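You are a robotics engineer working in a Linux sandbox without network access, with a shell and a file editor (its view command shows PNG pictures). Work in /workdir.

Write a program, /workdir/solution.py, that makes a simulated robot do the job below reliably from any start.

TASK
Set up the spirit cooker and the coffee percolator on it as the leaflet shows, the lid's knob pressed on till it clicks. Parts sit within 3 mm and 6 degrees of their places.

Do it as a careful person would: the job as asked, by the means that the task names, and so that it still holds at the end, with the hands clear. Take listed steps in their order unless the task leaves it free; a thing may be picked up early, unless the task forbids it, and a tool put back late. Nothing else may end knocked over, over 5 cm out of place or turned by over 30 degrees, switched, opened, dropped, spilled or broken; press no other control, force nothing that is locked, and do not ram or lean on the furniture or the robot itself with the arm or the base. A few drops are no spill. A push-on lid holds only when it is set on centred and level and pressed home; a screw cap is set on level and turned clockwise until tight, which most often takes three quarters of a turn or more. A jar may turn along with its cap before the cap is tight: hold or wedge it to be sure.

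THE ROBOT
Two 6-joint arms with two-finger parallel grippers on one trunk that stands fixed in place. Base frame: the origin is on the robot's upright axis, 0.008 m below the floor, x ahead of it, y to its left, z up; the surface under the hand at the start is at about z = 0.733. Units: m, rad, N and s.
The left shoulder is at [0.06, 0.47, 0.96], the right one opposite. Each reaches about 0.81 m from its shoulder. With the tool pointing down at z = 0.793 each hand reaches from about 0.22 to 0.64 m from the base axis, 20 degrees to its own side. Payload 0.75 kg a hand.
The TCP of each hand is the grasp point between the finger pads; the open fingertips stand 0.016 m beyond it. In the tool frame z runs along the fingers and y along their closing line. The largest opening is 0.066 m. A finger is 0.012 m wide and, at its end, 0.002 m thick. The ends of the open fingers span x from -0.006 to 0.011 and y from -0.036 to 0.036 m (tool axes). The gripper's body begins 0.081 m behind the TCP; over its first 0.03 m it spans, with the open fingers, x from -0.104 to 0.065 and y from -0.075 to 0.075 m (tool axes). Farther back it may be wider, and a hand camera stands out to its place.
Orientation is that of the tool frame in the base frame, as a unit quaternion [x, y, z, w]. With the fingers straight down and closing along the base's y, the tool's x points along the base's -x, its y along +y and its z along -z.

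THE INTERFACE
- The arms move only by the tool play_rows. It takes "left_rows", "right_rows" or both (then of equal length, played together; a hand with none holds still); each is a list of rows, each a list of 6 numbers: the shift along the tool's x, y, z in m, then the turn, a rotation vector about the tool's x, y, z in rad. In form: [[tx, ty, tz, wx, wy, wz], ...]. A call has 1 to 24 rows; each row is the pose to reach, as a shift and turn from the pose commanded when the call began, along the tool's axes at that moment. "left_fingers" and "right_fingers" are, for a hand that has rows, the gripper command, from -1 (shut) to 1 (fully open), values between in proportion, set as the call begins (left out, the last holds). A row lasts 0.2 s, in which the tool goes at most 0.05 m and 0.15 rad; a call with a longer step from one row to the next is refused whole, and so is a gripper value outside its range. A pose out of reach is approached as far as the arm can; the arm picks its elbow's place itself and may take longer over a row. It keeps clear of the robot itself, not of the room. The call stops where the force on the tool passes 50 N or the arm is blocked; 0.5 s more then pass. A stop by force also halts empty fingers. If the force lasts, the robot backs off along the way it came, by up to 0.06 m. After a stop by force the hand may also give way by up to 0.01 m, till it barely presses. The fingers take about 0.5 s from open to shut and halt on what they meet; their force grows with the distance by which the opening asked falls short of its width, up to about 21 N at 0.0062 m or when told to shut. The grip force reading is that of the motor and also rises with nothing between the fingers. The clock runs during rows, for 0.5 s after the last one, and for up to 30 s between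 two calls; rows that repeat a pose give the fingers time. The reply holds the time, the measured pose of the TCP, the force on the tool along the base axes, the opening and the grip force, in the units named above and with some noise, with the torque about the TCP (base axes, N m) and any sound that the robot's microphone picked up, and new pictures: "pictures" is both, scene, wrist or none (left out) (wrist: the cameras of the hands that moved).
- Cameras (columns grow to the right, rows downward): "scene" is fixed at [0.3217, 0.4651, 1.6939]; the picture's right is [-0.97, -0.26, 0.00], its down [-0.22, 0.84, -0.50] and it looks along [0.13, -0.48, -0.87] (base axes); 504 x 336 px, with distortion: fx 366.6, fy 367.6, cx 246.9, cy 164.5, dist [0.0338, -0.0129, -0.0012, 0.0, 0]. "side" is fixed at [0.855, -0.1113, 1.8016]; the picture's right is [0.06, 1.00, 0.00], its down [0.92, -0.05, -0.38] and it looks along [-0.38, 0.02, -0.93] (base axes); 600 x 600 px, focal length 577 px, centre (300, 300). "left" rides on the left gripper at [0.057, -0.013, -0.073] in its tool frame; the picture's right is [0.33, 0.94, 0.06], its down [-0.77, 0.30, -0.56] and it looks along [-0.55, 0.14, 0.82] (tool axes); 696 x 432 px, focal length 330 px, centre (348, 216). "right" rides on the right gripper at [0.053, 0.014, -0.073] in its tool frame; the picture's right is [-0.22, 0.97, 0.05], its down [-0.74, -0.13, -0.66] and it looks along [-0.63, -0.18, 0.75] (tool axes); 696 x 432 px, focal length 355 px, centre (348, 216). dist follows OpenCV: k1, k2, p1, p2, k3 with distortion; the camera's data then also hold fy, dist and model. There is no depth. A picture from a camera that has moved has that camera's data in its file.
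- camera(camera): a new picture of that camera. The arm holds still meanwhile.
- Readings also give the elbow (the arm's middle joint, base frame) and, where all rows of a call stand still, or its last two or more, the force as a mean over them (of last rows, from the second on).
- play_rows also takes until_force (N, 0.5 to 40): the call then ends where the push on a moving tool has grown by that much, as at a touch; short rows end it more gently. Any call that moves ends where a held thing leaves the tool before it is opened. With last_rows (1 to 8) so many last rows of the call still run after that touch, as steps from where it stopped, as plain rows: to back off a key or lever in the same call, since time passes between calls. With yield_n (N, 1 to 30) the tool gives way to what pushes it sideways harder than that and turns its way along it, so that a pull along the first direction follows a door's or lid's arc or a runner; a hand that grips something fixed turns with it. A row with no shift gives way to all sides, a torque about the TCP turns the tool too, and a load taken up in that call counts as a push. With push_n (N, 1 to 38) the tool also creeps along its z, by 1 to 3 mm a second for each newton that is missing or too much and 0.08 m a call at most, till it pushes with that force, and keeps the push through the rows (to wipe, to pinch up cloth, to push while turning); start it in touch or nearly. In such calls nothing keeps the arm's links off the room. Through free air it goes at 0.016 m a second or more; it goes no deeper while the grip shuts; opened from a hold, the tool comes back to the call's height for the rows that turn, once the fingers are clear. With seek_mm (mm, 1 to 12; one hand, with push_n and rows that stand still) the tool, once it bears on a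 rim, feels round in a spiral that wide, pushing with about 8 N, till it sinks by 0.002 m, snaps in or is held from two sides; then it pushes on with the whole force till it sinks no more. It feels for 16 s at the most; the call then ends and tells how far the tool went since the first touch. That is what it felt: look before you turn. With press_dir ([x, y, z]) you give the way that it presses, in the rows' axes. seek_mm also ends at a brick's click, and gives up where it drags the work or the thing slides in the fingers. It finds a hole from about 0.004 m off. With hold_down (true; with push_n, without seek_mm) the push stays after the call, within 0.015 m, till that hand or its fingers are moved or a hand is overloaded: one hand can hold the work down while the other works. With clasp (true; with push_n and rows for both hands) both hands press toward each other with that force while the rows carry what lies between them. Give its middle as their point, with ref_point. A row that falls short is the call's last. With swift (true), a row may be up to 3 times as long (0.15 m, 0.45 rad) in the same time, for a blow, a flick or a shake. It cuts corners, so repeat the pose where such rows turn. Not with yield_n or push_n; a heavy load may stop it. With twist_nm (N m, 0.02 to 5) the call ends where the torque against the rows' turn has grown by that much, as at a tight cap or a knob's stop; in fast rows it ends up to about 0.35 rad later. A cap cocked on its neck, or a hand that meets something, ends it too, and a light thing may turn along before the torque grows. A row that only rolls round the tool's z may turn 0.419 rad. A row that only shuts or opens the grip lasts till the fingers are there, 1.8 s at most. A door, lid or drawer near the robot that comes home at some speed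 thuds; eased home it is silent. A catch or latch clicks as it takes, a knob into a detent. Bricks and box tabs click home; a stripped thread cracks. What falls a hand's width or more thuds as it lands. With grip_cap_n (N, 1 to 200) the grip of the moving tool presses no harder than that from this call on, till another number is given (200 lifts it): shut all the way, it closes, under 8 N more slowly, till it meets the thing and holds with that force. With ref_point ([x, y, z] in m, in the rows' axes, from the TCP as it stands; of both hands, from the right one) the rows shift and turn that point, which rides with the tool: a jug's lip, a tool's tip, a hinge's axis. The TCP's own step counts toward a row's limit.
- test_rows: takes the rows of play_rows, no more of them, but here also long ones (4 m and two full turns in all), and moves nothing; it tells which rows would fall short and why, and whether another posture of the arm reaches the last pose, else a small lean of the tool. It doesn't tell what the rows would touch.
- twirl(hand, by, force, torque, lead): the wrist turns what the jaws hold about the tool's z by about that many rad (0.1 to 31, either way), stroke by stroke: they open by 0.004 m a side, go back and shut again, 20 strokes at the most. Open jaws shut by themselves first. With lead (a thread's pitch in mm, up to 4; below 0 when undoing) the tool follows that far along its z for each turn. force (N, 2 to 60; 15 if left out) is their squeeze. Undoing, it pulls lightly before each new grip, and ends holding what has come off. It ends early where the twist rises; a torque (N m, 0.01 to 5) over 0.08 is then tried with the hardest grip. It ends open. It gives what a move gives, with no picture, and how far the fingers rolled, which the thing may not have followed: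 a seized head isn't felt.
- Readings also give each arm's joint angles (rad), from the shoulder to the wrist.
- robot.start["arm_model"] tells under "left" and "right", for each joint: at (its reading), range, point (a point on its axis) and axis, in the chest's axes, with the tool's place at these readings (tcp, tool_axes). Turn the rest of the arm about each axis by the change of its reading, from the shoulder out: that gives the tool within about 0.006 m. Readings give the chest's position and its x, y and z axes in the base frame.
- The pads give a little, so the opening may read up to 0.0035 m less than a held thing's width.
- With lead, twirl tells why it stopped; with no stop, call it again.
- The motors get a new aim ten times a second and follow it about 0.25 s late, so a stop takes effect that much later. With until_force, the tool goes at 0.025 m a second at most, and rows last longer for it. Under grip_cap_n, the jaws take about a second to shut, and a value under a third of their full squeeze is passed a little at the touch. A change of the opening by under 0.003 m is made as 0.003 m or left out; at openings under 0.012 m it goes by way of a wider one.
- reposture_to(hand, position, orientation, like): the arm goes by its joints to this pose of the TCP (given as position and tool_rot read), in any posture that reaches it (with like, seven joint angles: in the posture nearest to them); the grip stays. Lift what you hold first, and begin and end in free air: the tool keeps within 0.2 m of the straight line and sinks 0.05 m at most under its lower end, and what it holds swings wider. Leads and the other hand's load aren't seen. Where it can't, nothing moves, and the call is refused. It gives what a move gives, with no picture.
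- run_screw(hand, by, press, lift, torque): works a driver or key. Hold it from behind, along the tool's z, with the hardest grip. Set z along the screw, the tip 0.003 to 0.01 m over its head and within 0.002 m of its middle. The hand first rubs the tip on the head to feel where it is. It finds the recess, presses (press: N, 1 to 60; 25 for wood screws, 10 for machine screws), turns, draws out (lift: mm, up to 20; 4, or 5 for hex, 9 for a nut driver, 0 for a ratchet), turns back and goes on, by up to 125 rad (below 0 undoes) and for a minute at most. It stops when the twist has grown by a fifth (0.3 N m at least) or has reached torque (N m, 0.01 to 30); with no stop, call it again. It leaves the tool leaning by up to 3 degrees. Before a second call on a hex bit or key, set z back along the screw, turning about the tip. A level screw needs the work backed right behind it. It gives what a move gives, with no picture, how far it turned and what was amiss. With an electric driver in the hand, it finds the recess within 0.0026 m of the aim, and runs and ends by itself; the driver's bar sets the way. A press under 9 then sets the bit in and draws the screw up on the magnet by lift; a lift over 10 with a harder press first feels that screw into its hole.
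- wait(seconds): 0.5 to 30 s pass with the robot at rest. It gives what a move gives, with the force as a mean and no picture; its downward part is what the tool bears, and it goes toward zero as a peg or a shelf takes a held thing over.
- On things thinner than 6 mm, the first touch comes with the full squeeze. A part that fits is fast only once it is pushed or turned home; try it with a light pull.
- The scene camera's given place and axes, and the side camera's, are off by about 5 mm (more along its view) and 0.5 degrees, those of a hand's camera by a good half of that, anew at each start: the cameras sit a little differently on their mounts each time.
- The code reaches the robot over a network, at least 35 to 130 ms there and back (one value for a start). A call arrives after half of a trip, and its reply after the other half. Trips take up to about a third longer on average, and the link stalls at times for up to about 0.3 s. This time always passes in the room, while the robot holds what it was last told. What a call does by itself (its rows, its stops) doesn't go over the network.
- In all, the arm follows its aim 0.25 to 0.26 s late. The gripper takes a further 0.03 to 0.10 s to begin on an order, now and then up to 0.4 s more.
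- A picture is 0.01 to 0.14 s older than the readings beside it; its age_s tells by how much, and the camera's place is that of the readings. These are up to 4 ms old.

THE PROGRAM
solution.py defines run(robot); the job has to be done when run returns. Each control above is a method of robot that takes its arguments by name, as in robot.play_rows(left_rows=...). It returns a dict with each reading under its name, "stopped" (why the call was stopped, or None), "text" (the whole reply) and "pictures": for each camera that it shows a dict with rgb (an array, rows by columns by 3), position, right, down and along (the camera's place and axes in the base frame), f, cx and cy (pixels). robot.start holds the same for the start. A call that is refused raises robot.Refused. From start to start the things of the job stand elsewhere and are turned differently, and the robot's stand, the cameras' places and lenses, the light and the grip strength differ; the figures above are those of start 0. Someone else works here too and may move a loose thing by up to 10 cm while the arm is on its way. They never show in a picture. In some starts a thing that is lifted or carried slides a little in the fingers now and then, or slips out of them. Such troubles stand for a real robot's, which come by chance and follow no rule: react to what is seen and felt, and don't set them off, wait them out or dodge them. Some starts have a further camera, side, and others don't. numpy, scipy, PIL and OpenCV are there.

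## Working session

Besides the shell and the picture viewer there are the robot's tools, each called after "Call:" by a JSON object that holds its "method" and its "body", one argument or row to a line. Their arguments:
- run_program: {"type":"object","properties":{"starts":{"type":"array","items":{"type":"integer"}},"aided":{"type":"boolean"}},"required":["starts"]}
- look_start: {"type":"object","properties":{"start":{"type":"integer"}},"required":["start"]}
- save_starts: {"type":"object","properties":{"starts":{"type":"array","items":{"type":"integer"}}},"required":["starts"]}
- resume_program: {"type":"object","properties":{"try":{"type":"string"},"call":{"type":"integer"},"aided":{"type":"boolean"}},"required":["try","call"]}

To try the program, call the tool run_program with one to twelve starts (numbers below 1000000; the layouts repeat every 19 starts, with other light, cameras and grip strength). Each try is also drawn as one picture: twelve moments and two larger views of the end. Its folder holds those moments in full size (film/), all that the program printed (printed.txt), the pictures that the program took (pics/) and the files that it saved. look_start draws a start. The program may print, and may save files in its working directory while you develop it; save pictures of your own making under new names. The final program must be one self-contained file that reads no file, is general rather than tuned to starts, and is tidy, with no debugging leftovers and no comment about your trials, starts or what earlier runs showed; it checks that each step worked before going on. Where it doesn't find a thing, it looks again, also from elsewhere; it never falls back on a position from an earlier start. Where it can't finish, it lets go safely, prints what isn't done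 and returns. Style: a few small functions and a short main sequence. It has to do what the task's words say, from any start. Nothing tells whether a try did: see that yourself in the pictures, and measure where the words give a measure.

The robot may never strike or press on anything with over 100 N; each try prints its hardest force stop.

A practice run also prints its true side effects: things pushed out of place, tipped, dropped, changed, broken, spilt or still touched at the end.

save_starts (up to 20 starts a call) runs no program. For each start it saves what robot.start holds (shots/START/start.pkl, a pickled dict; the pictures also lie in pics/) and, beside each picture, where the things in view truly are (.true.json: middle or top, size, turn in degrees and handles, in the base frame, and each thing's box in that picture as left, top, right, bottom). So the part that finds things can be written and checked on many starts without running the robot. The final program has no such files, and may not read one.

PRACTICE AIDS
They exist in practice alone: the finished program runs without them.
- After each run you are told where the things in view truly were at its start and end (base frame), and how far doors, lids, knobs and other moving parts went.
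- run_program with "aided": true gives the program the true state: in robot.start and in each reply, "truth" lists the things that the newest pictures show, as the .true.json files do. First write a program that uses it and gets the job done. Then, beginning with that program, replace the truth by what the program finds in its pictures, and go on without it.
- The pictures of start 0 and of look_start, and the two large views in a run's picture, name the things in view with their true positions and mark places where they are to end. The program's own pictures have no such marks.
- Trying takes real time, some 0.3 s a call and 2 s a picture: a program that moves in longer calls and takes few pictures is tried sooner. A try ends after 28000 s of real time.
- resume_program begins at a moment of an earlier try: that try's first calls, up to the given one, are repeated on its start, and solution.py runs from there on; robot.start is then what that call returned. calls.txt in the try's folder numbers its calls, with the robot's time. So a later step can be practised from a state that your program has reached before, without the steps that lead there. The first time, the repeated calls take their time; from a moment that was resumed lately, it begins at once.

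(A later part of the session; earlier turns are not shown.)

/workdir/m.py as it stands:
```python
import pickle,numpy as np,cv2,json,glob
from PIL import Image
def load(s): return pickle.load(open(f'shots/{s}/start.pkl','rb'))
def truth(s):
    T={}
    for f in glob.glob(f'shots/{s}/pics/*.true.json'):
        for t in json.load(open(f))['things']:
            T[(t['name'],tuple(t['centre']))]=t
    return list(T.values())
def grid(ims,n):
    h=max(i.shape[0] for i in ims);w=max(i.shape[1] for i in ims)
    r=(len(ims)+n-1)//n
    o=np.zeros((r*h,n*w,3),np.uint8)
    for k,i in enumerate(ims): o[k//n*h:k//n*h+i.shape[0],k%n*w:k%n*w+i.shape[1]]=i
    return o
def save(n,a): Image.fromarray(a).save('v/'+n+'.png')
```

```bash
cd /workdir; ls runs runs/002_start0 runs/002_start0/pics | head -80; cut -c1-260 runs/002_start0/printed.txt | head -80; cut -c1-200 runs/002_start0/calls.txt | head
```

```text
runs:
002_start0

runs/002_start0:
calls.txt
film
film.png
log.pkl
pics
printed.txt
solution.py

runs/002_start0/pics:
000_left.json
000_left.png
000_right.json
000_right.png
000_scene.json
000_scene.png
000_side.json
000_side.png
003_right.json
003_right.png
006_right.json
006_right.png
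008_right.json
008_right.png
010_right.json
010_right.png
012_right.json
012_right.png
014_right.json
014_right.png
019_right.json
019_right.png
021_right.json
021_right.png
026_right.json
026_right.png
028_right.json
028_right.png
033_right.json
033_right.png
035_right.json
035_right.png
040_right.json
040_right.png
042_right.json
042_right.png
047_right.json
047_right.png
049_right.json
049_right.png
054_right.json
054_right.png
056_right.json
056_right.png
063_left.json
063_left.png
065_left.json
065_left.png
070_left.json
070_left.png
073_left.json
073_left.png
078_left.json
078_left.png
080_left.json
080_left.png
/workdir/runs/002_start0 2 3.13.15 (main, Aug  5 2026, 12:25:43) [GCC 15.3.0]
[{'name': 'spirit cooker base', 'centre': [0.6, -0.064, 0.759], 'size': [0.148, 0.148, 0.051], 'yaw': -32.0, 'tilt': 0, 'foot_top_z': [0.733, 0.784]}, {'name': 'brass spirit burner', 'centre': [0.416, 0.038, 0.755], 'size': [0.059, 0.059, 0.043], 'yaw': -22.0,
left t 1.8 cmd [0.35 0.3  1.  ] err [-3.  -3.7 -2.5] [-0.1  0.5  0. ] f [ 4.8 -2.5  1.2] w 0.0659 None
right t 4.2 cmd [ 0.68 -0.2   1.  ] err [-10.7   1.9   3. ] [0.5 1.  0. ] f [-5.1 -2.7 -1.3] w 0.0659 None
right t 5.1 cmd [ 0.72 -0.2   1.1 ] err [-49.8   1.  -99.9] [0.2 1.1 0.1] f [-2.8 -1.2 -0.1] w 0.0659 None
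right t 6.8 cmd [ 0.68 -0.08  1.  ] err [-48.1 -19.4 -85.6] [-0.1  1.4  0.2] f [-4.3 -3.3 -0.3] w 0.0659 None
right t 7.6 cmd [ 0.72 -0.08  1.1 ] err [ -88.   -19.4 -185.3] [-0.1  1.4  0.2] f [-4.9 -4.4  0.2] w 0.0659 None
right t 8.5 cmd [0.68 0.04 1.  ] err [ -51.3 -132.9  -90.8] [-0.   1.3  0.1] f [-3.8 -3.3  1.3] w 0.0659 None
right t 9.4 cmd [0.72 0.04 1.1 ] err [ -91.1 -133.4 -188.3] [ 0.   1.1 -0.1] f [-1.4 -3.2  1. ] w 0.0659 None
taken ['stopped', 'text', 'taken', 'truth', 'pictures']
time_s: 9.4
left_position: [0.347, 0.2976, 0.9973]
left_tool_rot: [-0.001, 1.0, -0.002, -0.005]
left_force: [4.3, -3.5, 1.5]
left_wrist_torque: [0.08, 0.09, 0.01]
left_width: 0.0659
left_gripper_force: 0.0
left_joint angles: [0.536, -0.052, 0.0, 1.845, 0.009, 1.358, 0.534]
left_elbow: [0.0979, 0.448, 1.2631]
right_position: [0.6289, -0.0934, 0.9117]
right_tool_rot: [0.001, 0.958, 0.0, 0.286]
right_force: [-1.4, -3.2, 1.0]
right_wrist_torque: [0.09, -0.12, 0.01]
right_width: 0.0659
right_gripper_force: 0.0
right_joint angles: [0.686, 1.164, 0.0, 0.223, -0.368, 1.304, 0.705]
right_elbow: [0.291, -0.28, 1.024]
right hand out of reach, approached as far as the arm can: row 1 (row 1: the arm is stretched; short by 0.034 m and 0.0 rad)
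right joints allow a turn about the tool's z of: [2.269, -3.665]
chest position: [0.0, -0.0002, 0.96]
chest axes: [[1.0, 0.0, 0.0], [0.0, 1.0, 0.0], [0.0, 0.0, 1.0]]
right t 12.2 cmd [ 0.5 -0.2  1. ] err [ -92.  -132.7 -187.4] [0.2 1.3 0.5] f [ 6.8  2.4 -1.4] w 0.0659 None
right t 13.7 cmd [ 0.6   -0.064  0.93 ] err [ -95.  -136.4 -179.3] [0.3 0.9 0.3] f [-12.8  -8.2  10.7] w 0.0653 None
right t 14.8 cmd [ 0.61  -0.064  0.845] err [ -93.2 -126.6  -94.7] [ 1.5 -0.8  2.3] f [6.3 3.2 2. ] w 0.0659 stopped in row 3 (right hand): the force on the tool passed its limit at 55 N (the readings are from after the stop); the commanded pose is now the mea
right t 16.5 cmd [ 0.58  -0.064  0.86 ] err [ -95.2 -133.  -104.5] [0.6 0.6 1.4] f [ 5.7  5.  -4.8] w 0.063 None
right t 18.2 cmd [ 0.6   -0.064  0.93 ] err [ -98.7 -129.6  -90.5] [ 1.5 -1.5  2.1] f [-7.8 -4.1 -0.5] w 0.063 None
right t 19.8 cmd [ 0.418 -0.087  0.93 ] err [ -91.7 -136.6 -100.2] [ 0.8 -0.2  2.1] f [ 5.4  4.2 -1.6] w 0.063 None
right t 21.3 cmd [ 0.428 -0.087  0.817] err [ -93.8 -130.2  -66.8] [ 1.8 -1.7  2.1] f [-2.5 -2.1  8.6] w 0.0637 stopped in row 3 (right hand): the force on the tool passed its limit at 74 N (the readings are from after the stop); the commanded pose is now the 
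right t 23.0 cmd [ 0.398 -0.087  0.86 ] err [ -94.  -133.8  -71.3] [ 1.6 -1.3  1.8] f [ 2.6  4.9 -4.1] w 0.063 None
right t 24.6 cmd [ 0.418 -0.087  0.93 ] err [-101.9 -136.7  -71.8] [ 1.4 -2.1  2.2] f [-3.  -2.6 -2.1] w 0.063 None
right t 26.4 cmd [ 0.458 -0.283  0.93 ] err [ -91.  -127.7  -77.2] [ 2.2 -1.1  2.2] f [ 5.4  1.4 -0.9] w 0.063 None
right t 27.4 cmd [ 0.468 -0.283  0.891] err [ -90.5 -127.   -68. ] [ 2.4 -1.9  2.2] f [-2.7 -0.8  2.5] w 0.063 None
right t 28.9 cmd [ 0.438 -0.283  0.861] err [ -76.9 -128.5  -65.9] [ 2.6 11.9  1.8] f [ 5.3  0.8 -2.9] w 0.063 None
right t 30.8 cmd [ 0.458 -0.283  0.93 ] err [ -66.8 -128.2  -66.6] [ 2.2 10.4  2.4] f [-7.  -0.7  0.5] w 0.063 None
right t 32.4 cmd [ 0.388 -0.44   0.93 ] err [ -54.9 -129.5  -65.8] [ 3.1 11.6  2.4] f [ 5.9 -1.7 -0.5] w 0.063 None
right t 33.6 cmd [ 0.398 -0.44   0.833] err [ -71.5 -128.6  -54.4] [ 2.5 10.1  2.6] f [ 3.1 -0.9  2.2] w 0.063 None
right t 35.3 cmd [ 0.368 -0.44   0.86 ] err [ -67.6 -127.4  -56.6] [ 3.1 11.4  3.6] f [ 4.2 -3.1 -2.5] w 0.063 None
right t 37.0 cmd [ 0.388 -0.44   0.93 ] err [ -59.3 -129.8  -61. ] [ 2.6 10.2  2.2] f [-4.7  1.3 -0.6] w 0.063 None
right t 38.4 cmd [ 0.517 -0.441  0.93 ] err [ -67.3 -127.4  -83. ] [ 2.4 11.   2.4] f [-6.8  1.6  0.2] w 0.063 None
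right t 39.6 cmd [ 0.527 -0.441  0.829] err [ -75.3 -122.7  -79.7] [ 2.3 10.4  2.5] f [-0.2 -1.6 11.1] w 0.0627 None
right t 41.3 cmd [ 0.497 -0.441  0.86 ] err [ -73.9 -120.7  -87. ] [ 3.2 12.2  3.3] f [ 5.  -1.6 -2.9] w 0.063 None
right t 43.1 cmd [ 0.517 -0.441  0.93 ] err [ -61.2 -125.6  -87. ] [ 2.8 10.7  2.3] f [-7.2  1.6  0.3] w 0.063 None
right t 44.8 cmd [ 0.728 -0.421  0.93 ] err [-110.6 -125.2 -117.5] [ 2.6 11.2  2.5] f [-10.    1.6   1.5] w 0.063 None
right t 45.8 cmd [ 0.738 -0.421  0.883] err [-119.2 -123.  -101.8] [ 2.5 10.8  2.4] f [ 3.4 -1.2  1.9] w 0.063 None
right t 47.5 cmd [ 0.708 -0.421  0.86 ] err [-126.7 -118.8 -109.6] [ 2.6 12.2  2.7] f [ 7.7 -1.6 -1.8] w 0.0627 None
right t 49.3 cmd [ 0.728 -0.421  0.93 ] err [-111.7 -121.7 -103.9] [ 2.5 10.3  2.5] f [-5.1  0.8  0.7] w 0.063 None
right t 52.1 cmd [ 0.35 -0.3   1.  ] err [ -95.3 -144.   -31.9] [ 2.3 10.6  2.4] f [4.7 0.8 1.1] w 0.063 None
left t 54.2 cmd [0.416 0.038 0.93 ] err [-2.  -1.3 -4. ] [0.2 0.7 0. ] f [-7.6  9.7 -2.2] w 0.0659 None
left t 55.4 cmd [0.426 0.038 0.817] err [-4.3 -6.7  4.9] [-0.1  0.5  0.1] f [ 0.7 -0.7  1.4] w 0.0659 None
left t 58.7 cmd [0.416 0.048 0.817] err [ -5.3  -1.8 -12.9] [0.8 0.8 0. ] f [ 3.1 -4.4 -1.7] w 0.0659 None
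left t 62.0 cmd [0.416 0.038 0.93 ] err [-2.5 -0.7 -2.5] [ 0.   0.2 -0.3] f [-7.3  9.  -2.8] w 0.0659 None
left t 63.2 cmd [0.417 0.148 0.93 ] err [ -5.5  -6.1 -17. ] [1.3 1.5 0. ] f [ 6.9 -6.4 -0.5] w 0.0659 None
left t 64.4 cmd [0.427 0.148 0.839] err [-1.6 -4.3  4.7] [-0.2  0.  -0. ] f [ 0.7 -0.8  1.9] w 0.0659 None
left t 67.8 cmd [0.417 0.158 0.839] err [-3.4 -3.8 -1.7] [-0.   0.4  0.1] f [ 0.5 -0.3  1.2] w 0.0659 None
left t 71.0 cmd [0.417 0.148 0.93 ] err [-4.9  0.5 -2.2] [-0.3  0.5 -0.1] f [-5.7  6.1 -1.4] w 0.0659 None
left t 73.0 cmd [0.621 0.243 0.93 ] err [-34.9 -17.4  -5.2] [-0.1  0.7  0.1] f [-6.4  2.3  0. ] w 0.0659 None
left t 74.2 cmd [0.631 0.243 0.839] err [-38.7 -16.8  -7.2] [0.  0.9 0.1] f [ 4.7 -2.2  2.1] w 0.0659 None
left t 77.6 cmd [0.621 0.253 0.839] err [-37.5 -18.   -5.9] [-0.3  0.6  0.3] f [-9.4  2.   0.5] w 0.0659 None
left t 81.1 cmd [0.621 0.243 0.93 ] err [-35.2 -15.1  -5.6] [-0.5  0.7  0. ] f [-10.2   4.6  -0.6] w 0.0659 None
1 1.8 s play_rows
2 4.2 s play_rows
3 4.3 s camera
4 5.1 s play_rows
5 5.2 s camera
6 6.8 s play_rows
7 6.8 s camera
8 7.6 s play_rows
9 7.7 s camera
10 8.5 s play_rows
```

```bash
cd /workdir; grep stopped runs/002_start0/printed.txt | cut -c100-; python3 -c "
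from m import *
L=pickle.load(open('runs/002_start0/log.pkl','rb'))
im=[l['o']['pictures'][l['cam']]['rgb'][::-1,::-1] for l in L]
save('a',grid([cv2.resize(im[k],None,fx=1.4,fy=1.4,interpolation=cv2.INTER_CUBIC) for k in [0,1,2]],2))
save('b',grid([im[k] for k in range(18,24)],2))
print(L[0]['o']['taken'],L[0]['o']['pictures']['right'].keys())
print(L[5]['last'].keys())
"
```

```text
 w 0.0659 stopped in row 3 (right hand): the force on the tool passed its limit at 55 N (the readings are from after the stop); the commanded pose is now the measured one
.6] w 0.0637 stopped in row 3 (right hand): the force on the tool passed its limit at 74 N (the readings are from after the stop); the commanded pose is now the measured one
 dict_keys(['position', 'right', 'down', 'along', 'f', 'cx', 'cy', 'age_s', 'rgb'])
dict_keys(['stopped', 'text', 'time_s', 'left_position', 'left_tool_rot', 'left_force', 'left_wrist_torque', 'left_width', 'left_gripper_force', 'left_joint angles', 'left_elbow', 'right_position', 'right_tool_rot', 'right_force', 'right_wrist_torque', 'right_width', 'right_gripper_force', 'right_joint angles', 'right_elbow', 'right hand out of reach, approached as far as the arm can', "right joints allow a turn about the tool's z of", 'chest position', 'chest axes', 'truth'])
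```

View /workdir/v/a.png

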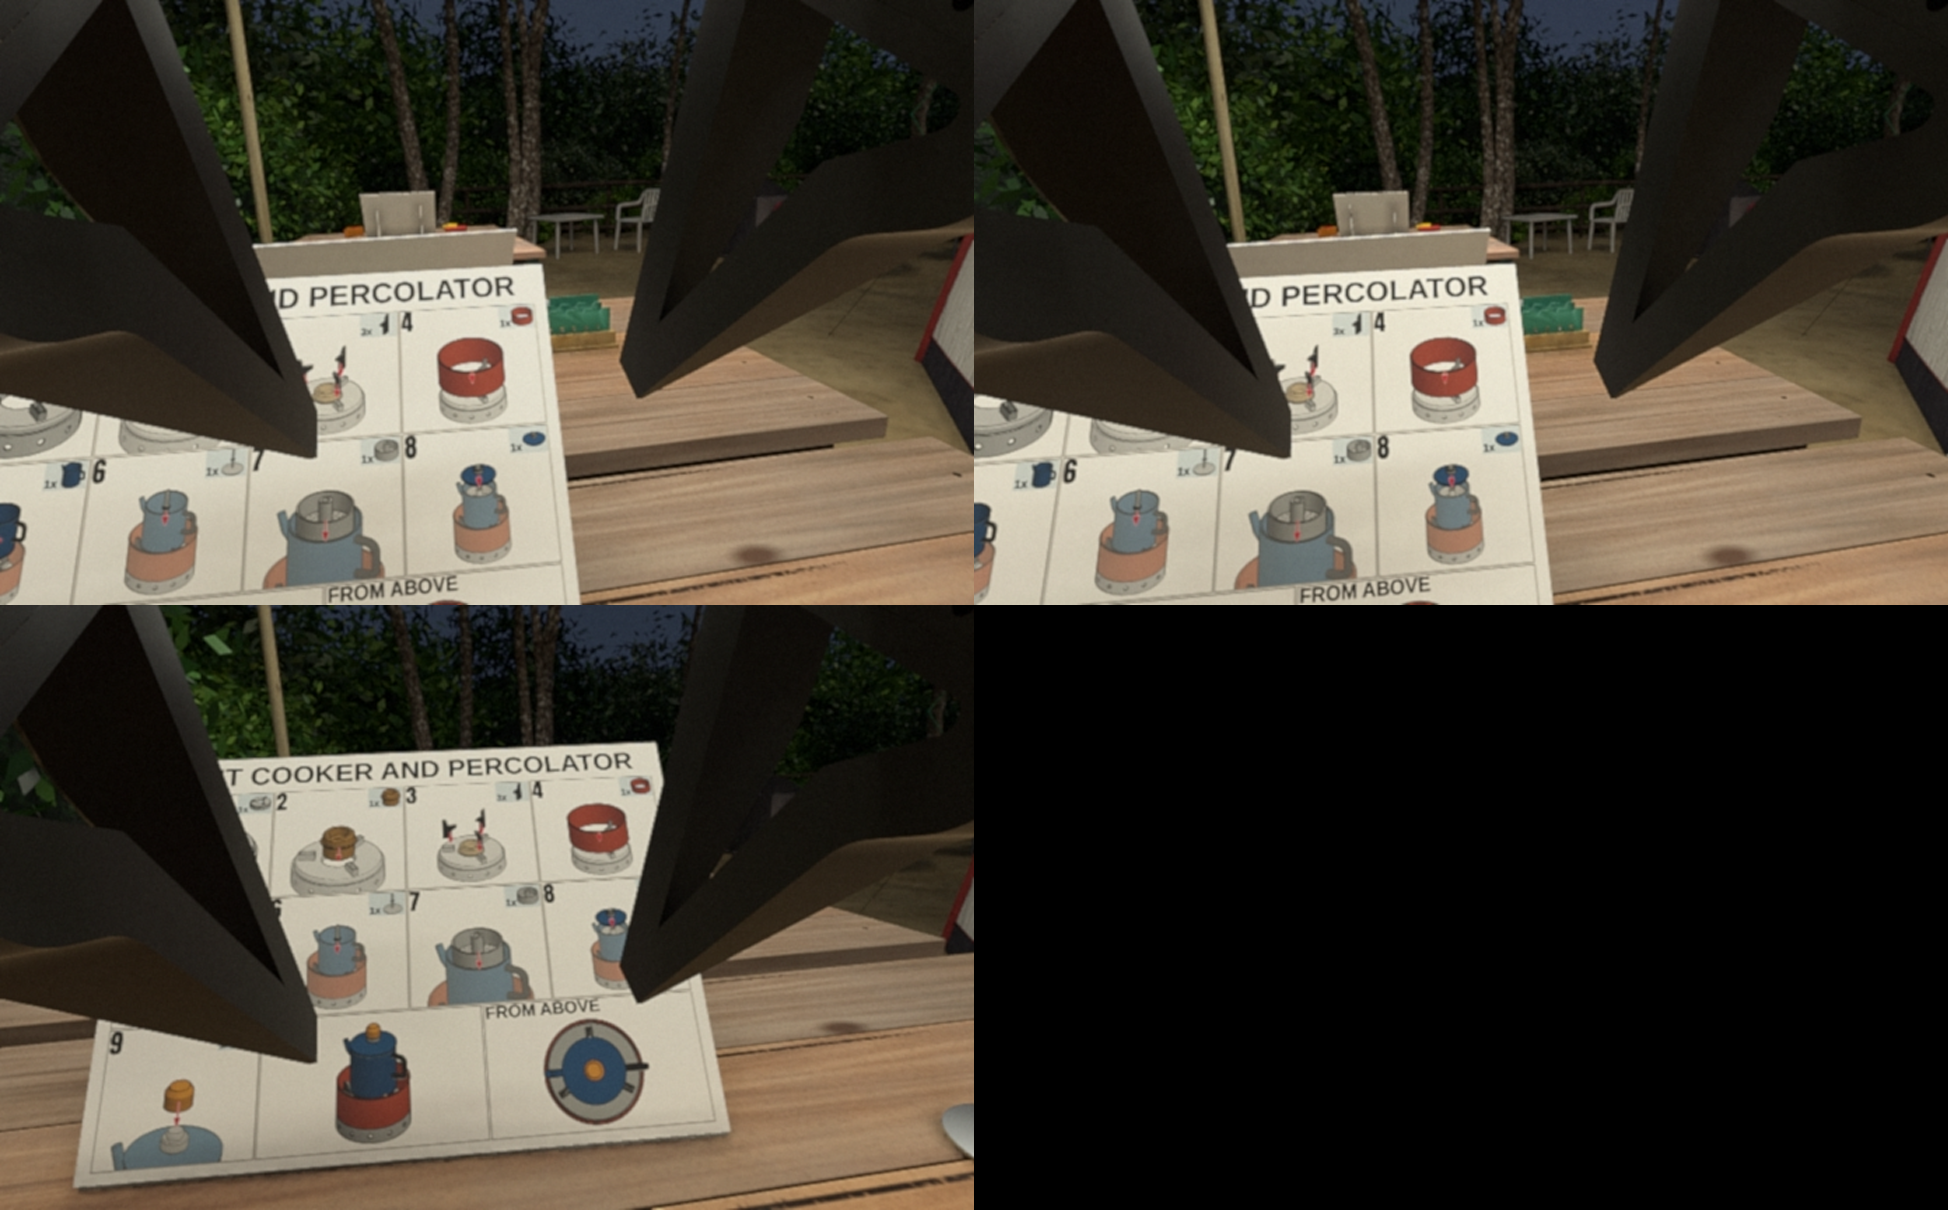

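View /workdir/v/b.png

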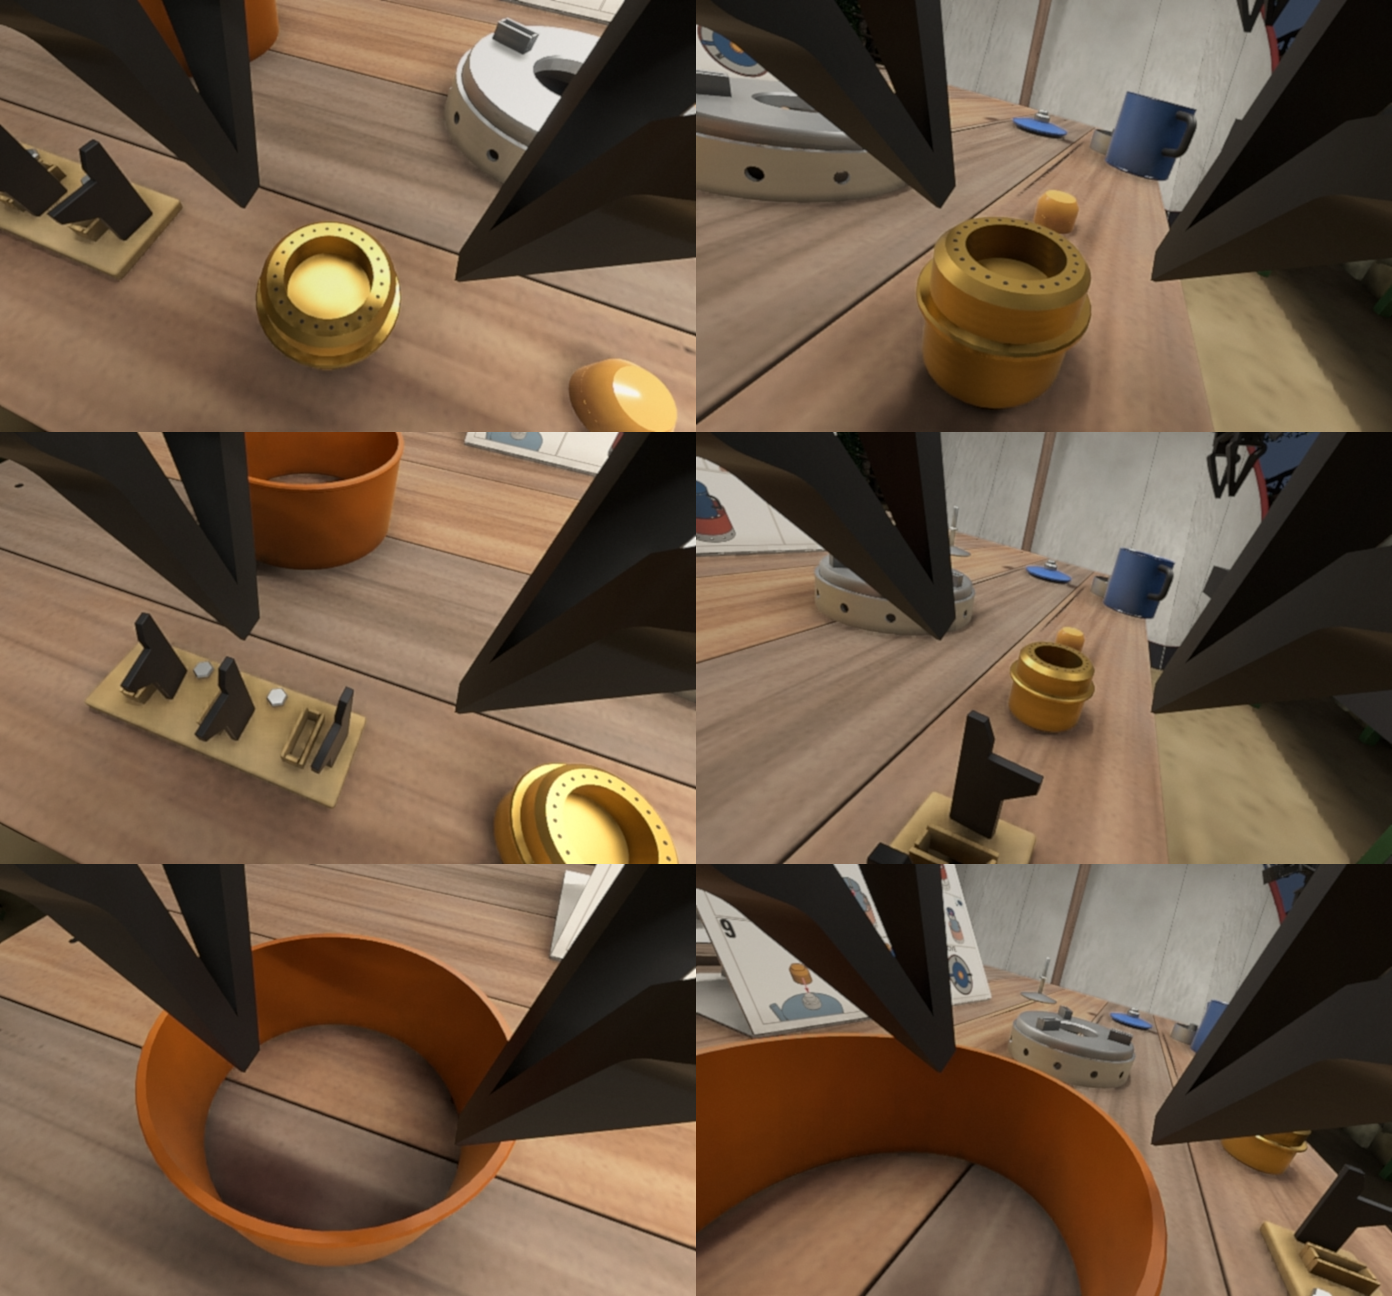

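```bash
cd /workdir
python3 -c "
from m import *
from scipy.spatial.transform import Rotation as Rot
np.set_printoptions(suppress=True,linewidth=150)
L=pickle.load(open('runs/002_start0/log.pkl','rb'))
def fk(M,q):
    p=np.array(M['tcp']);R=np.array(M['tool_axes']).T
    P=np.array(M['point'],float);A=np.array(M['axis'],float)
    for j in range(6,-1,-1):
        r=Rot.from_rotvec(A[j]*(q[j]-M['at'][j])).as_matrix()
        p=P[j]+r@(p-P[j]);R=r@R
        P[j+1:]=P[j]+(P[j+1:]-P[j])@r.T;A[j+1:]=A[j+1:]@r.T
    return p,R,P,A
for s in [0,1,5]:
  S=load(s);print(S['chest position'],S['chest axes'])
  for h in ['left','right']:
    p,R,P,A=fk(S['arm_model'][h],np.zeros(7));print(h,p.round(4),R.round(3).tolist());print(np.c_[P,A].round(4)) if s==0 else print(P[3:6].round(4).tolist())
M=load(0)['arm_model']
for l in L[::2]:
    h=l['hand'];o=l['last'];p,R,_,_=fk(M[h],o[h+'_joint angles'])
    print(h,((p+o['chest position']-o[h+'_position'])*1e3).round(1),np.degrees((Rot.from_matrix(R)*Rot.from_quat(o[h+'_tool_rot']).inv()).as_rotvec()).round(2),o['chest position'], o[h+'_joint angles'])
"
```

```text
[0.0, -0.0002, 0.96] [[1.0, 0.0, 0.0], [0.0, 1.0, 0.0], [0.0, 0.0, 1.0]]
left [0.1196 0.4699 0.7997] [[1.0, 0.001, -0.001], [-0.001, 1.0, 0.0], [0.001, -0.0, 1.0]]
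[[ 0.06    0.47   -0.048   0.      0.     -1.    ]
 [ 0.06    0.47    0.      0.0001  1.      0.    ]
 [ 0.06    0.47    0.      0.      0.      0.    ]
 [ 0.1195  0.47    0.3     0.0001  1.     -0.    ]
 [ 0.1195  0.4699  0.5     0.     -0.     -1.    ]
 [ 0.1196  0.47    0.6    -0.      1.     -0.    ]
 [ 0.1197  0.47    0.7047 -0.0001 -0.     -1.    ]]
right [ 0.1196 -0.47    0.7998] [[1.0, -0.001, -0.001], [0.001, 1.0, 0.0], [0.001, -0.0, 1.0]]
[[ 0.06   -0.47   -0.0481  0.      0.      1.    ]
 [ 0.06   -0.47    0.     -0.      1.      0.    ]
 [ 0.06   -0.47    0.      0.      0.      0.    ]
 [ 0.1196 -0.4699  0.3    -0.      1.     -0.    ]
 [ 0.1196 -0.47    0.5     0.      0.      1.    ]
 [ 0.1196 -0.47    0.6    -0.0001  1.     -0.0001]
 [ 0.1197 -0.47    0.7048  0.      0.0001  1.    ]]
[-0.0, 0.0, 0.9599] [[1.0, 0.0, 0.0], [0.0, 1.0, 0.0], [0.0, 0.0, 1.0]]
left [0.1195 0.4701 0.7997] [[1.0, 0.001, -0.001], [-0.001, 1.0, 0.0], [0.001, -0.0, 1.0]]
[[0.1195, 0.47, 0.3], [0.1196, 0.47, 0.5], [0.1196, 0.47, 0.6]]
right [ 0.1194 -0.47    0.7998] [[1.0, -0.001, -0.001], [0.001, 1.0, -0.0], [0.001, 0.0, 1.0]]
[[0.1196, -0.47, 0.3], [0.1196, -0.47, 0.5], [0.1196, -0.47, 0.6]]
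[-0.0, -0.0001, 0.96] [[1.0, 0.0, 0.0], [0.0, 1.0, 0.0], [0.0, 0.0, 1.0]]
left [0.1195 0.47   0.7997] [[1.0, 0.001, -0.001], [-0.001, 1.0, 0.0], [0.001, -0.0, 1.0]]
[[0.1196, 0.4701, 0.3], [0.1196, 0.47, 0.5001], [0.1196, 0.47, 0.6]]
right [ 0.1196 -0.47    0.7997] [[1.0, -0.001, -0.001], [0.001, 1.0, -0.0], [0.001, 0.0, 1.0]]
[[0.1196, -0.47, 0.3], [0.1196, -0.47, 0.5], [0.1196, -0.47, 0.6]]
right [-0.  -0.5  0. ] [-0.06  0.01 -0.01] [0.0, -0.0002, 0.96] [0.496, 0.99, 0.0, 0.258, -0.264, 1.374, 0.48]
right [ 0.2 -0.2  0.5] [ 0.07 -0.05  0.02] [0.0, -0.0002, 0.96] [0.674, 1.136, 0.0, 0.267, -0.36, 1.286, 0.691]
right [ 0.1 -0.7 -0.9] [-0.08  0.07  0.03] [0.0, -0.0002, 0.96] [0.686, 1.159, 0.0, 0.243, -0.367, 1.293, 0.703]
right [-0.1 -0.2  0. ] [ 0.02 -0.    0.03] [0.0, -0.0002, 0.96] [0.543, 0.895, 0.0, 1.204, 0.019, 1.018, 0.492]
right [ 0.1 -0.1  0.1] [ 0.07 -0.05 -0.13] [-0.0001, -0.0002, 0.96] [0.742, 0.49, 0.0, 2.047, 0.009, 0.56, 0.7]
right [-0.5 -0.1 -0.1] [0.02 0.09 0.1 ] [0.0, -0.0002, 0.96] [0.164, 0.183, 0.0, 2.22, 0.058, 0.702, 0.08]
right [-0.4  0.2 -0.2] [ 0.04  0.05 -0.08] [0.0, -0.0002, 0.96] [-0.339, 0.33, 0.0, 2.224, -0.03, 0.77, -0.361]
right [-0.2 -0.1  0.3] [ 0.07 -0.07 -0.03] [-0.0002, -0.0001, 0.96] [-0.232, 0.658, 0.0, 1.712, -0.007, 0.958, -0.272]
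right [0.6 0.1 0.6] [ 0.   -0.13  0.08] [0.0, -0.0002, 0.96] [-0.136, 1.239, 0.0, 0.41, 0.014, 1.684, -0.18]
left [-0.1  0.2 -0.4] [0.09 0.12 0.04] [0.0, -0.0002, 0.96] [0.878, 0.939, 0.0, 0.86, 0.009, 1.349, 0.878]
left [ 0.  -0.8  0.6] [-0.09 -0.02 -0.07] [0.0, -0.0002, 0.96] [0.728, 0.602, 0.0, 1.415, 0.005, 1.121, 0.724]
left [-0.4 -0.7  0.2] [ 0.01  0.01 -0.04] [0.0, -0.0002, 0.96] [0.428, 1.047, 0.0, 0.613, 0.007, 1.497, 0.428]
```

```bash
cd /workdir; cat > lib0.py <<'E'
import numpy as np, pickle, time, os, sys
from scipy.spatial.transform import Rotation as Rot
np.set_printoptions(suppress=True,linewidth=200)
def rv(v): return Rot.from_rotvec(v).as_matrix()
def lg(R): return Rot.from_matrix(R).as_rotvec()
def Rz(a): c,s=np.cos(a),np.sin(a);return np.array([[c,-s,0],[s,c,0],[0,0,1.]])
def Ry(a): c,s=np.cos(a),np.sin(a);return np.array([[c,0,s],[0,1,0],[-s,0,c]])
DOWN=np.diag([-1.,1,-1])
def down(yaw=0,pitch=0,roll=0): return Rz(yaw)@Ry(-pitch)@Rz(roll)@DOWN
SH={'left':np.array([.06,.47,.96]),'right':np.array([.06,-.47,.96])}
L1=np.hypot(.05955,.3);A1=np.arctan2(.05955,.3);L2=.3;L3=.1997
LO=np.array([-3,-1.8,.3,-3,-1.8,-3.0]);HI=np.array([3,1.2,3.05,3,2.15,3.0])
def fk(h,q):
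    a=Rz(q[0])@Ry(q[1]);b=a@Ry(q[2]);R=b@Rz(q[3])@Ry(q[4])@Rz(q[5])
    return SH[h]+a@[.05955,0,.3]+b[:,2]*L2+R[:,2]*L3,R
def ik(h,p,R,check=True):
    w=p-R[:,2]*L3-SH[h];d=np.linalg.norm(w)
    c=(d*d-L1*L1-L2*L2)/(2*L1*L2)
    if abs(c)>1:return None
    e=np.arccos(c);q0=np.arctan2(w[1],w[0])
    q1=np.arctan2(np.hypot(w[0],w[1]),w[2])-np.arctan2(L2*np.sin(e),L1+L2*c)-A1
    q2=e+A1;m=(Rz(q0)@Ry(q1+q2)).T@R
    q=np.array([q0,q1,q2,np.arctan2(m[1,2],m[0,2]),np.arccos(m[2,2]),np.arctan2(m[2,1],-m[2,0])])
    return q if not check or ((q>LO)&(q<HI)).all() else None
LOG=[];MOV=[]
class Arm:
    def __init__(s,robot,h):
        s.r=robot;s.h=h;s.upd(robot.start);s.cp=s.p.copy();s.cR=s.R.copy();s.cq=s.q.copy()
    def upd(s,o):
        s.o=o;s.p=np.array(o[s.h+'_position']);s.R=Rot.from_quat(o[s.h+'_tool_rot']).as_matrix();s.f=np.array(o[s.h+'_force']);s.q=ik(s.h,s.p,s.R,False)
    def rows(s,poses,fingers=None,v=True,**kw):
        for i in range(0,len(poses),24):
            P=poses[i:i+24]
            a={s.h+'_rows':[list(np.r_[s.cR.T@(p-s.cp),lg(s.cR.T@R)]) for p,R in P]}
            if fingers is not None:a[s.h+'_fingers']=fingers
            o=s.r.play_rows(**a,**kw);s.upd(o);s.cp,s.cR=P[-1]
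            if o['stopped']: s.cp,s.cR=s.p.copy(),s.R.copy()
            s.cq=ik(s.h,s.cp,s.cR,False)
            MOV.append(dict(h=s.h,cq=s.cq,q=s.q,o={k:v for k,v in o.items() if k!='pictures'}))
            ex=[l for l in o['text'].split('\n') if not l.startswith(('left_','right_','time_s','chest')) and 'allow a turn' not in l]
            if v or ex:print(s.h,'t',o['time_s'],'cmd',s.cp.round(4),'err',((s.p-s.cp)*1e3).round(1),'dq',((s.q-s.cq)*1e3).round(0),'f',s.f,'w',o[s.h+'_width'],o['stopped'],ex)
            if o['stopped']:break
        return o
    def go(s,p,R=None,step=.04,hold=0,**kw):
        p=np.array(p,float);R=s.cR if R is None else R
        d=p-s.cp;w=lg(s.cR.T@R)
        n=max(1,int(np.ceil(max(np.linalg.norm(d)/step,np.linalg.norm(w)/.13))))
        P=[(s.cp+d*(k+1)/n,s.cR@rv(w*(k+1)/n)) for k in range(n)]
        if any(ik(s.h,*x) is None for x in P): print('unreachable',p);return None
        return s.rows(P+[P[-1]]*hold,**kw)
    def goq(s,q,hold=0,**kw):
        for n in range(1,200):
            P=[fk(s.h,s.cq+(q-s.cq)*k/n) for k in range(n+1)]
            if all(np.linalg.norm(a[0]-b[0])<.04 and np.linalg.norm(lg(a[1].T@b[1]))<.14 for a,b in zip(P,P[1:])):break
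        return s.rows(P[1:]+[P[-1]]*hold,**kw)
    def pic(s,tag,cam=None):
        o=s.r.camera(camera=cam or s.h)
        LOG.append(dict(tag=tag,hand=s.h,cam=cam or s.h,o=o,cq=s.cq,q=s.q,last={k:v for k,v in s.o.items() if k!='pictures'}))
        return o
    def az(s,c): return np.arctan2(c[1]-SH[s.h][1],c[0]-SH[s.h][0])
def dump(robot): pickle.dump(LOG,open('log.pkl','wb'));pickle.dump(MOV,open('mov.pkl','wb'));pickle.dump(robot.start,open('start.pkl','wb'))
E
cat lib0.py > solution.py; cat >> solution.py <<'E'
def run(robot):
    try: main(robot)
    finally: dump(robot)
def main(robot):
    L,R=Arm(robot,'left'),Arm(robot,'right')
    T=robot.start['truth']
    P={t['name'].split()[-1]:t for t in T}
    L.go(L.cp,hold=3);R.go(R.cp,hold=3)
    L.goq(ik('left',np.array([.35,.4,1.0]),down()))
    q0=ik('right',np.array([.42,-.1,.92]),down(.7,.3))
    R.goq(q0,hold=2)
    t=time.time()
    for a in list(range(0,50,4))+list(range(50,-50,-4))+list(range(-50,30,4)):
        R.goq(q0+a*1e-3*np.array([1,-1,1,1,1,1]),hold=1)
    for k in range(4):R.goq(R.cq,hold=15)
    print('real',time.time()-t)
    for A,names in [(R,['base','pot','basket','lid','stem']),(L,['base','burner','knob','rest','shield'])]:
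      for n in names:
        c=np.array(P[n]['centre']);top=P[n]['foot_top_z'][1];az=A.az(c)
        for back,dz,pitch,roll in [(0,.035,.0,0),(0,.035,.2,1.5),(0,.035,.2,-1.5),(-.02,.04,.35,2.9),(.06,.035,.5,0),(.04,.12,.2,0)]:
            if n=='pot':dz+=.01
            p=np.r_[c[:2]-back*np.array([np.cos(az),np.sin(az)]),max(top+dz,.81)];Rr=down(az,pitch,roll)
            up=np.r_[p[:2],max(.91,p[2])]
            if ik(A.h,p,Rr) is None or ik(A.h,up,Rr) is None:print('skip',n,roll);continue
            A.goq(ik(A.h,up,Rr));A.go(p,step=.025,hold=2);A.pic(n);A.go(up)
      A.goq(ik(A.h,np.array([.35,SH[A.h][1],1.0]),down()),hold=2)
      for f in [1,.5,0,-.5,-.88,-1]:
        A.go(A.cp,fingers=f,hold=3);A.pic('fingers')
    print('real',time.time()-t)
E
```

```text
(no output)
```

Call:
{"method": "run_program", "body": {
  "starts": [7],
  "aided": true
}}

```text
start 7: the program ran to its end; ended at 418 s after 292 calls; force stops 0; side effects: none; picture: runs/003_start7/film.png
truly, at the start (base frame, m): spirit cooker base middle [0.51, 0.015, 0.746], turned 103.0 degrees; brass spirit burner middle [0.294, 0.07, 0.742], turned 7.0 degrees; pot rest middle [0.285, 0.269, 0.753], turned 6.0 degrees; pot rest middle [0.288, 0.241, 0.753], turned -4.0 degrees; pot rest middle [0.294, 0.175, 0.753], turned 6.0 degrees; orange wind shield middle [0.524, 0.2, 0.753], turned 85.0 degrees; blue percolator pot middle [0.566, -0.225, 0.769], turned 50.0 degrees; percolator stem middle [0.393, -0.211, 0.765], turned 39.0 degrees; percolator basket middle [0.363, -0.321, 0.74], turned 166.0 degrees; percolator lid middle [0.383, -0.477, 0.738], turned 141.0 degrees; amber lid knob middle [0.234, 0.215, 0.732], turned -124.0 degrees
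truly, at the end (base frame, m): spirit cooker base middle [0.51, 0.015, 0.746], turned 103.0 degrees; brass spirit burner middle [0.294, 0.07, 0.742], turned 7.0 degrees; pot rest middle [0.285, 0.269, 0.753], turned 6.0 degrees; pot rest middle [0.288, 0.241, 0.753], turned -4.0 degrees; pot rest middle [0.294, 0.175, 0.753], turned 6.0 degrees; orange wind shield middle [0.524, 0.2, 0.753], turned 85.0 degrees; blue percolator pot middle [0.566, -0.225, 0.769], turned 50.0 degrees; percolator stem middle [0.393, -0.211, 0.765], turned 39.0 degrees; percolator basket middle [0.363, -0.321, 0.74], turned 166.0 degrees; percolator lid middle [0.383, -0.477, 0.738], turned 141.0 degrees; amber lid knob middle [0.234, 0.215, 0.732], turned -124.0 degrees
 -1. -8.] f [ 5.3 -3.2 -1.8] w 0.0659 None []
left t 382.4 cmd [0.524 0.2   0.822] err [ 1.6 -1.  10.1] dq [  2. -16.  -6.  -6.  12.   2.] f [ 1.8 -0.8  2.3] w 0.0659 None []
left t 383.6 cmd [0.524 0.2   0.91 ] err [ -4.1   1.2 -17.5] dq [ 1. 28.  7. -7.  3.  4.] f [-1.4  1.  -3.4] w 0.0659 None []
left t 389.2 cmd [0.5371 0.1924 0.9096] err [ -1.3  -0.2 -15.8] dq [ 1. 29. -1. -8. -2. 11.] f [ 6.4 -4.2 -1.5] w 0.0659 None []
left t 391.4 cmd [0.5413 0.1899 0.91  ] err [ -1.7   0.1 -15.7] dq [ 0. 30. -4. -6.  5. 14.] f [ 7.1 -3.9 -1.6] w 0.0659 None []
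left t 393.1 cmd [0.5413 0.1899 0.827 ] err [ 1.4 -0.8  8. ] dq [  2. -14.  -1.  -9.   3.  11.] f [ 2.7 -1.4  3.2] w 0.0659 None []
left t 394.3 cmd [0.5413 0.1899 0.91  ] err [ -3.3   0.6 -20. ] dq [ 0. 33.  5. -8. -1. 10.] f [-1.8  0.2 -3.7] w 0.0659 None []
left t 399.1 cmd [0.4721 0.2302 0.91  ] err [-1.  -1.3 -9.1] dq [-3. 23. -8. -2.  9. -6.] f [ 6.2 -3.2 -1.1] w 0.0659 None []
left t 400.8 cmd [0.4721 0.2302 0.822 ] err [ 1.3 -2.   7.1] dq [ -0. -13.  -6. -15.  11.  11.] f [ 0.3 -1.3  3.5] w 0.0659 None []
left t 402.0 cmd [0.4721 0.2302 0.91  ] err [ -4.4   1.2 -12.9] dq [  0.  21.   6. -13.   7.  13.] f [-0.9 -0.3 -3. ] w 0.0659 None []
left t 403.2 cmd [0.4894 0.2201 0.91  ] err [-1.9  2.1  3.4] dq [  3. -15.  13.  -4.  -2.   2.] f [-7.6  3.8 -0.8] w 0.0659 None []
left t 404.4 cmd [0.4894 0.2201 0.907 ] err [-1.5  1.8  4.1] dq [  3. -11.   2.  -4.  10.   4.] f [-4.9  2.8 -0.8] w 0.0659 None []
left t 405.1 cmd [0.4894 0.2201 0.91  ] err [-0.9  1.4  2.7] dq [ 3. -8.  3. -5.  4.  5.] f [-6.1  5.1 -1. ] w 0.0659 None []
left t 407.9 cmd [0.35 0.47 1.  ] err [ 4.4  0.7 -3.6] dq [ 12.  21.  -9. -14.  -6.  19.] f [ 6.4 -0.2  0.8] w 0.0659 None []
left t 409.3 cmd [0.35 0.47 1.  ] err [ 4.1  0.6 -3.4] dq [ 11.  20.  -8. -14.  -5.  19.] f [ 5.8 -0.6  0.3] w 0.0659 None []
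left t 410.9 cmd [0.35 0.47 1.  ] err [ 3.2  0.9 -3.4] dq [ 15.  20.  -8. -18.  -1.  23.] f [ 4.4  0.1 -0.7] w 0.0499 None []
left t 412.5 cmd [0.35 0.47 1.  ] err [ 3.2  0.9 -3.4] dq [ 15.  20.  -8. -18.  -1.  23.] f [ 4.1 -0.6  0. ] w 0.033 None []
left t 414.1 cmd [0.35 0.47 1.  ] err [ 3.2  0.9 -3.4] dq [ 15.  20.  -8. -18.  -1.  23.] f [ 4.1 -0.2 -0.5] w 0.017 None []
left t 416.1 cmd [0.35 0.47 1.  ] err [ 3.2  1.  -3.4] dq [ 16.  20.  -8. -18.  -1.  24.] f [3.9 0.6 0.5] w 0.0038 None []
left t 417.5 cmd [0.35 0.47 1.  ] err [ 3.2  1.  -3.4] dq [ 16.  20.  -8. -18.  -1.  24.] f [ 4.6 -1.1 -0.7] w 0.0 None []
real 275.7335510253906
```

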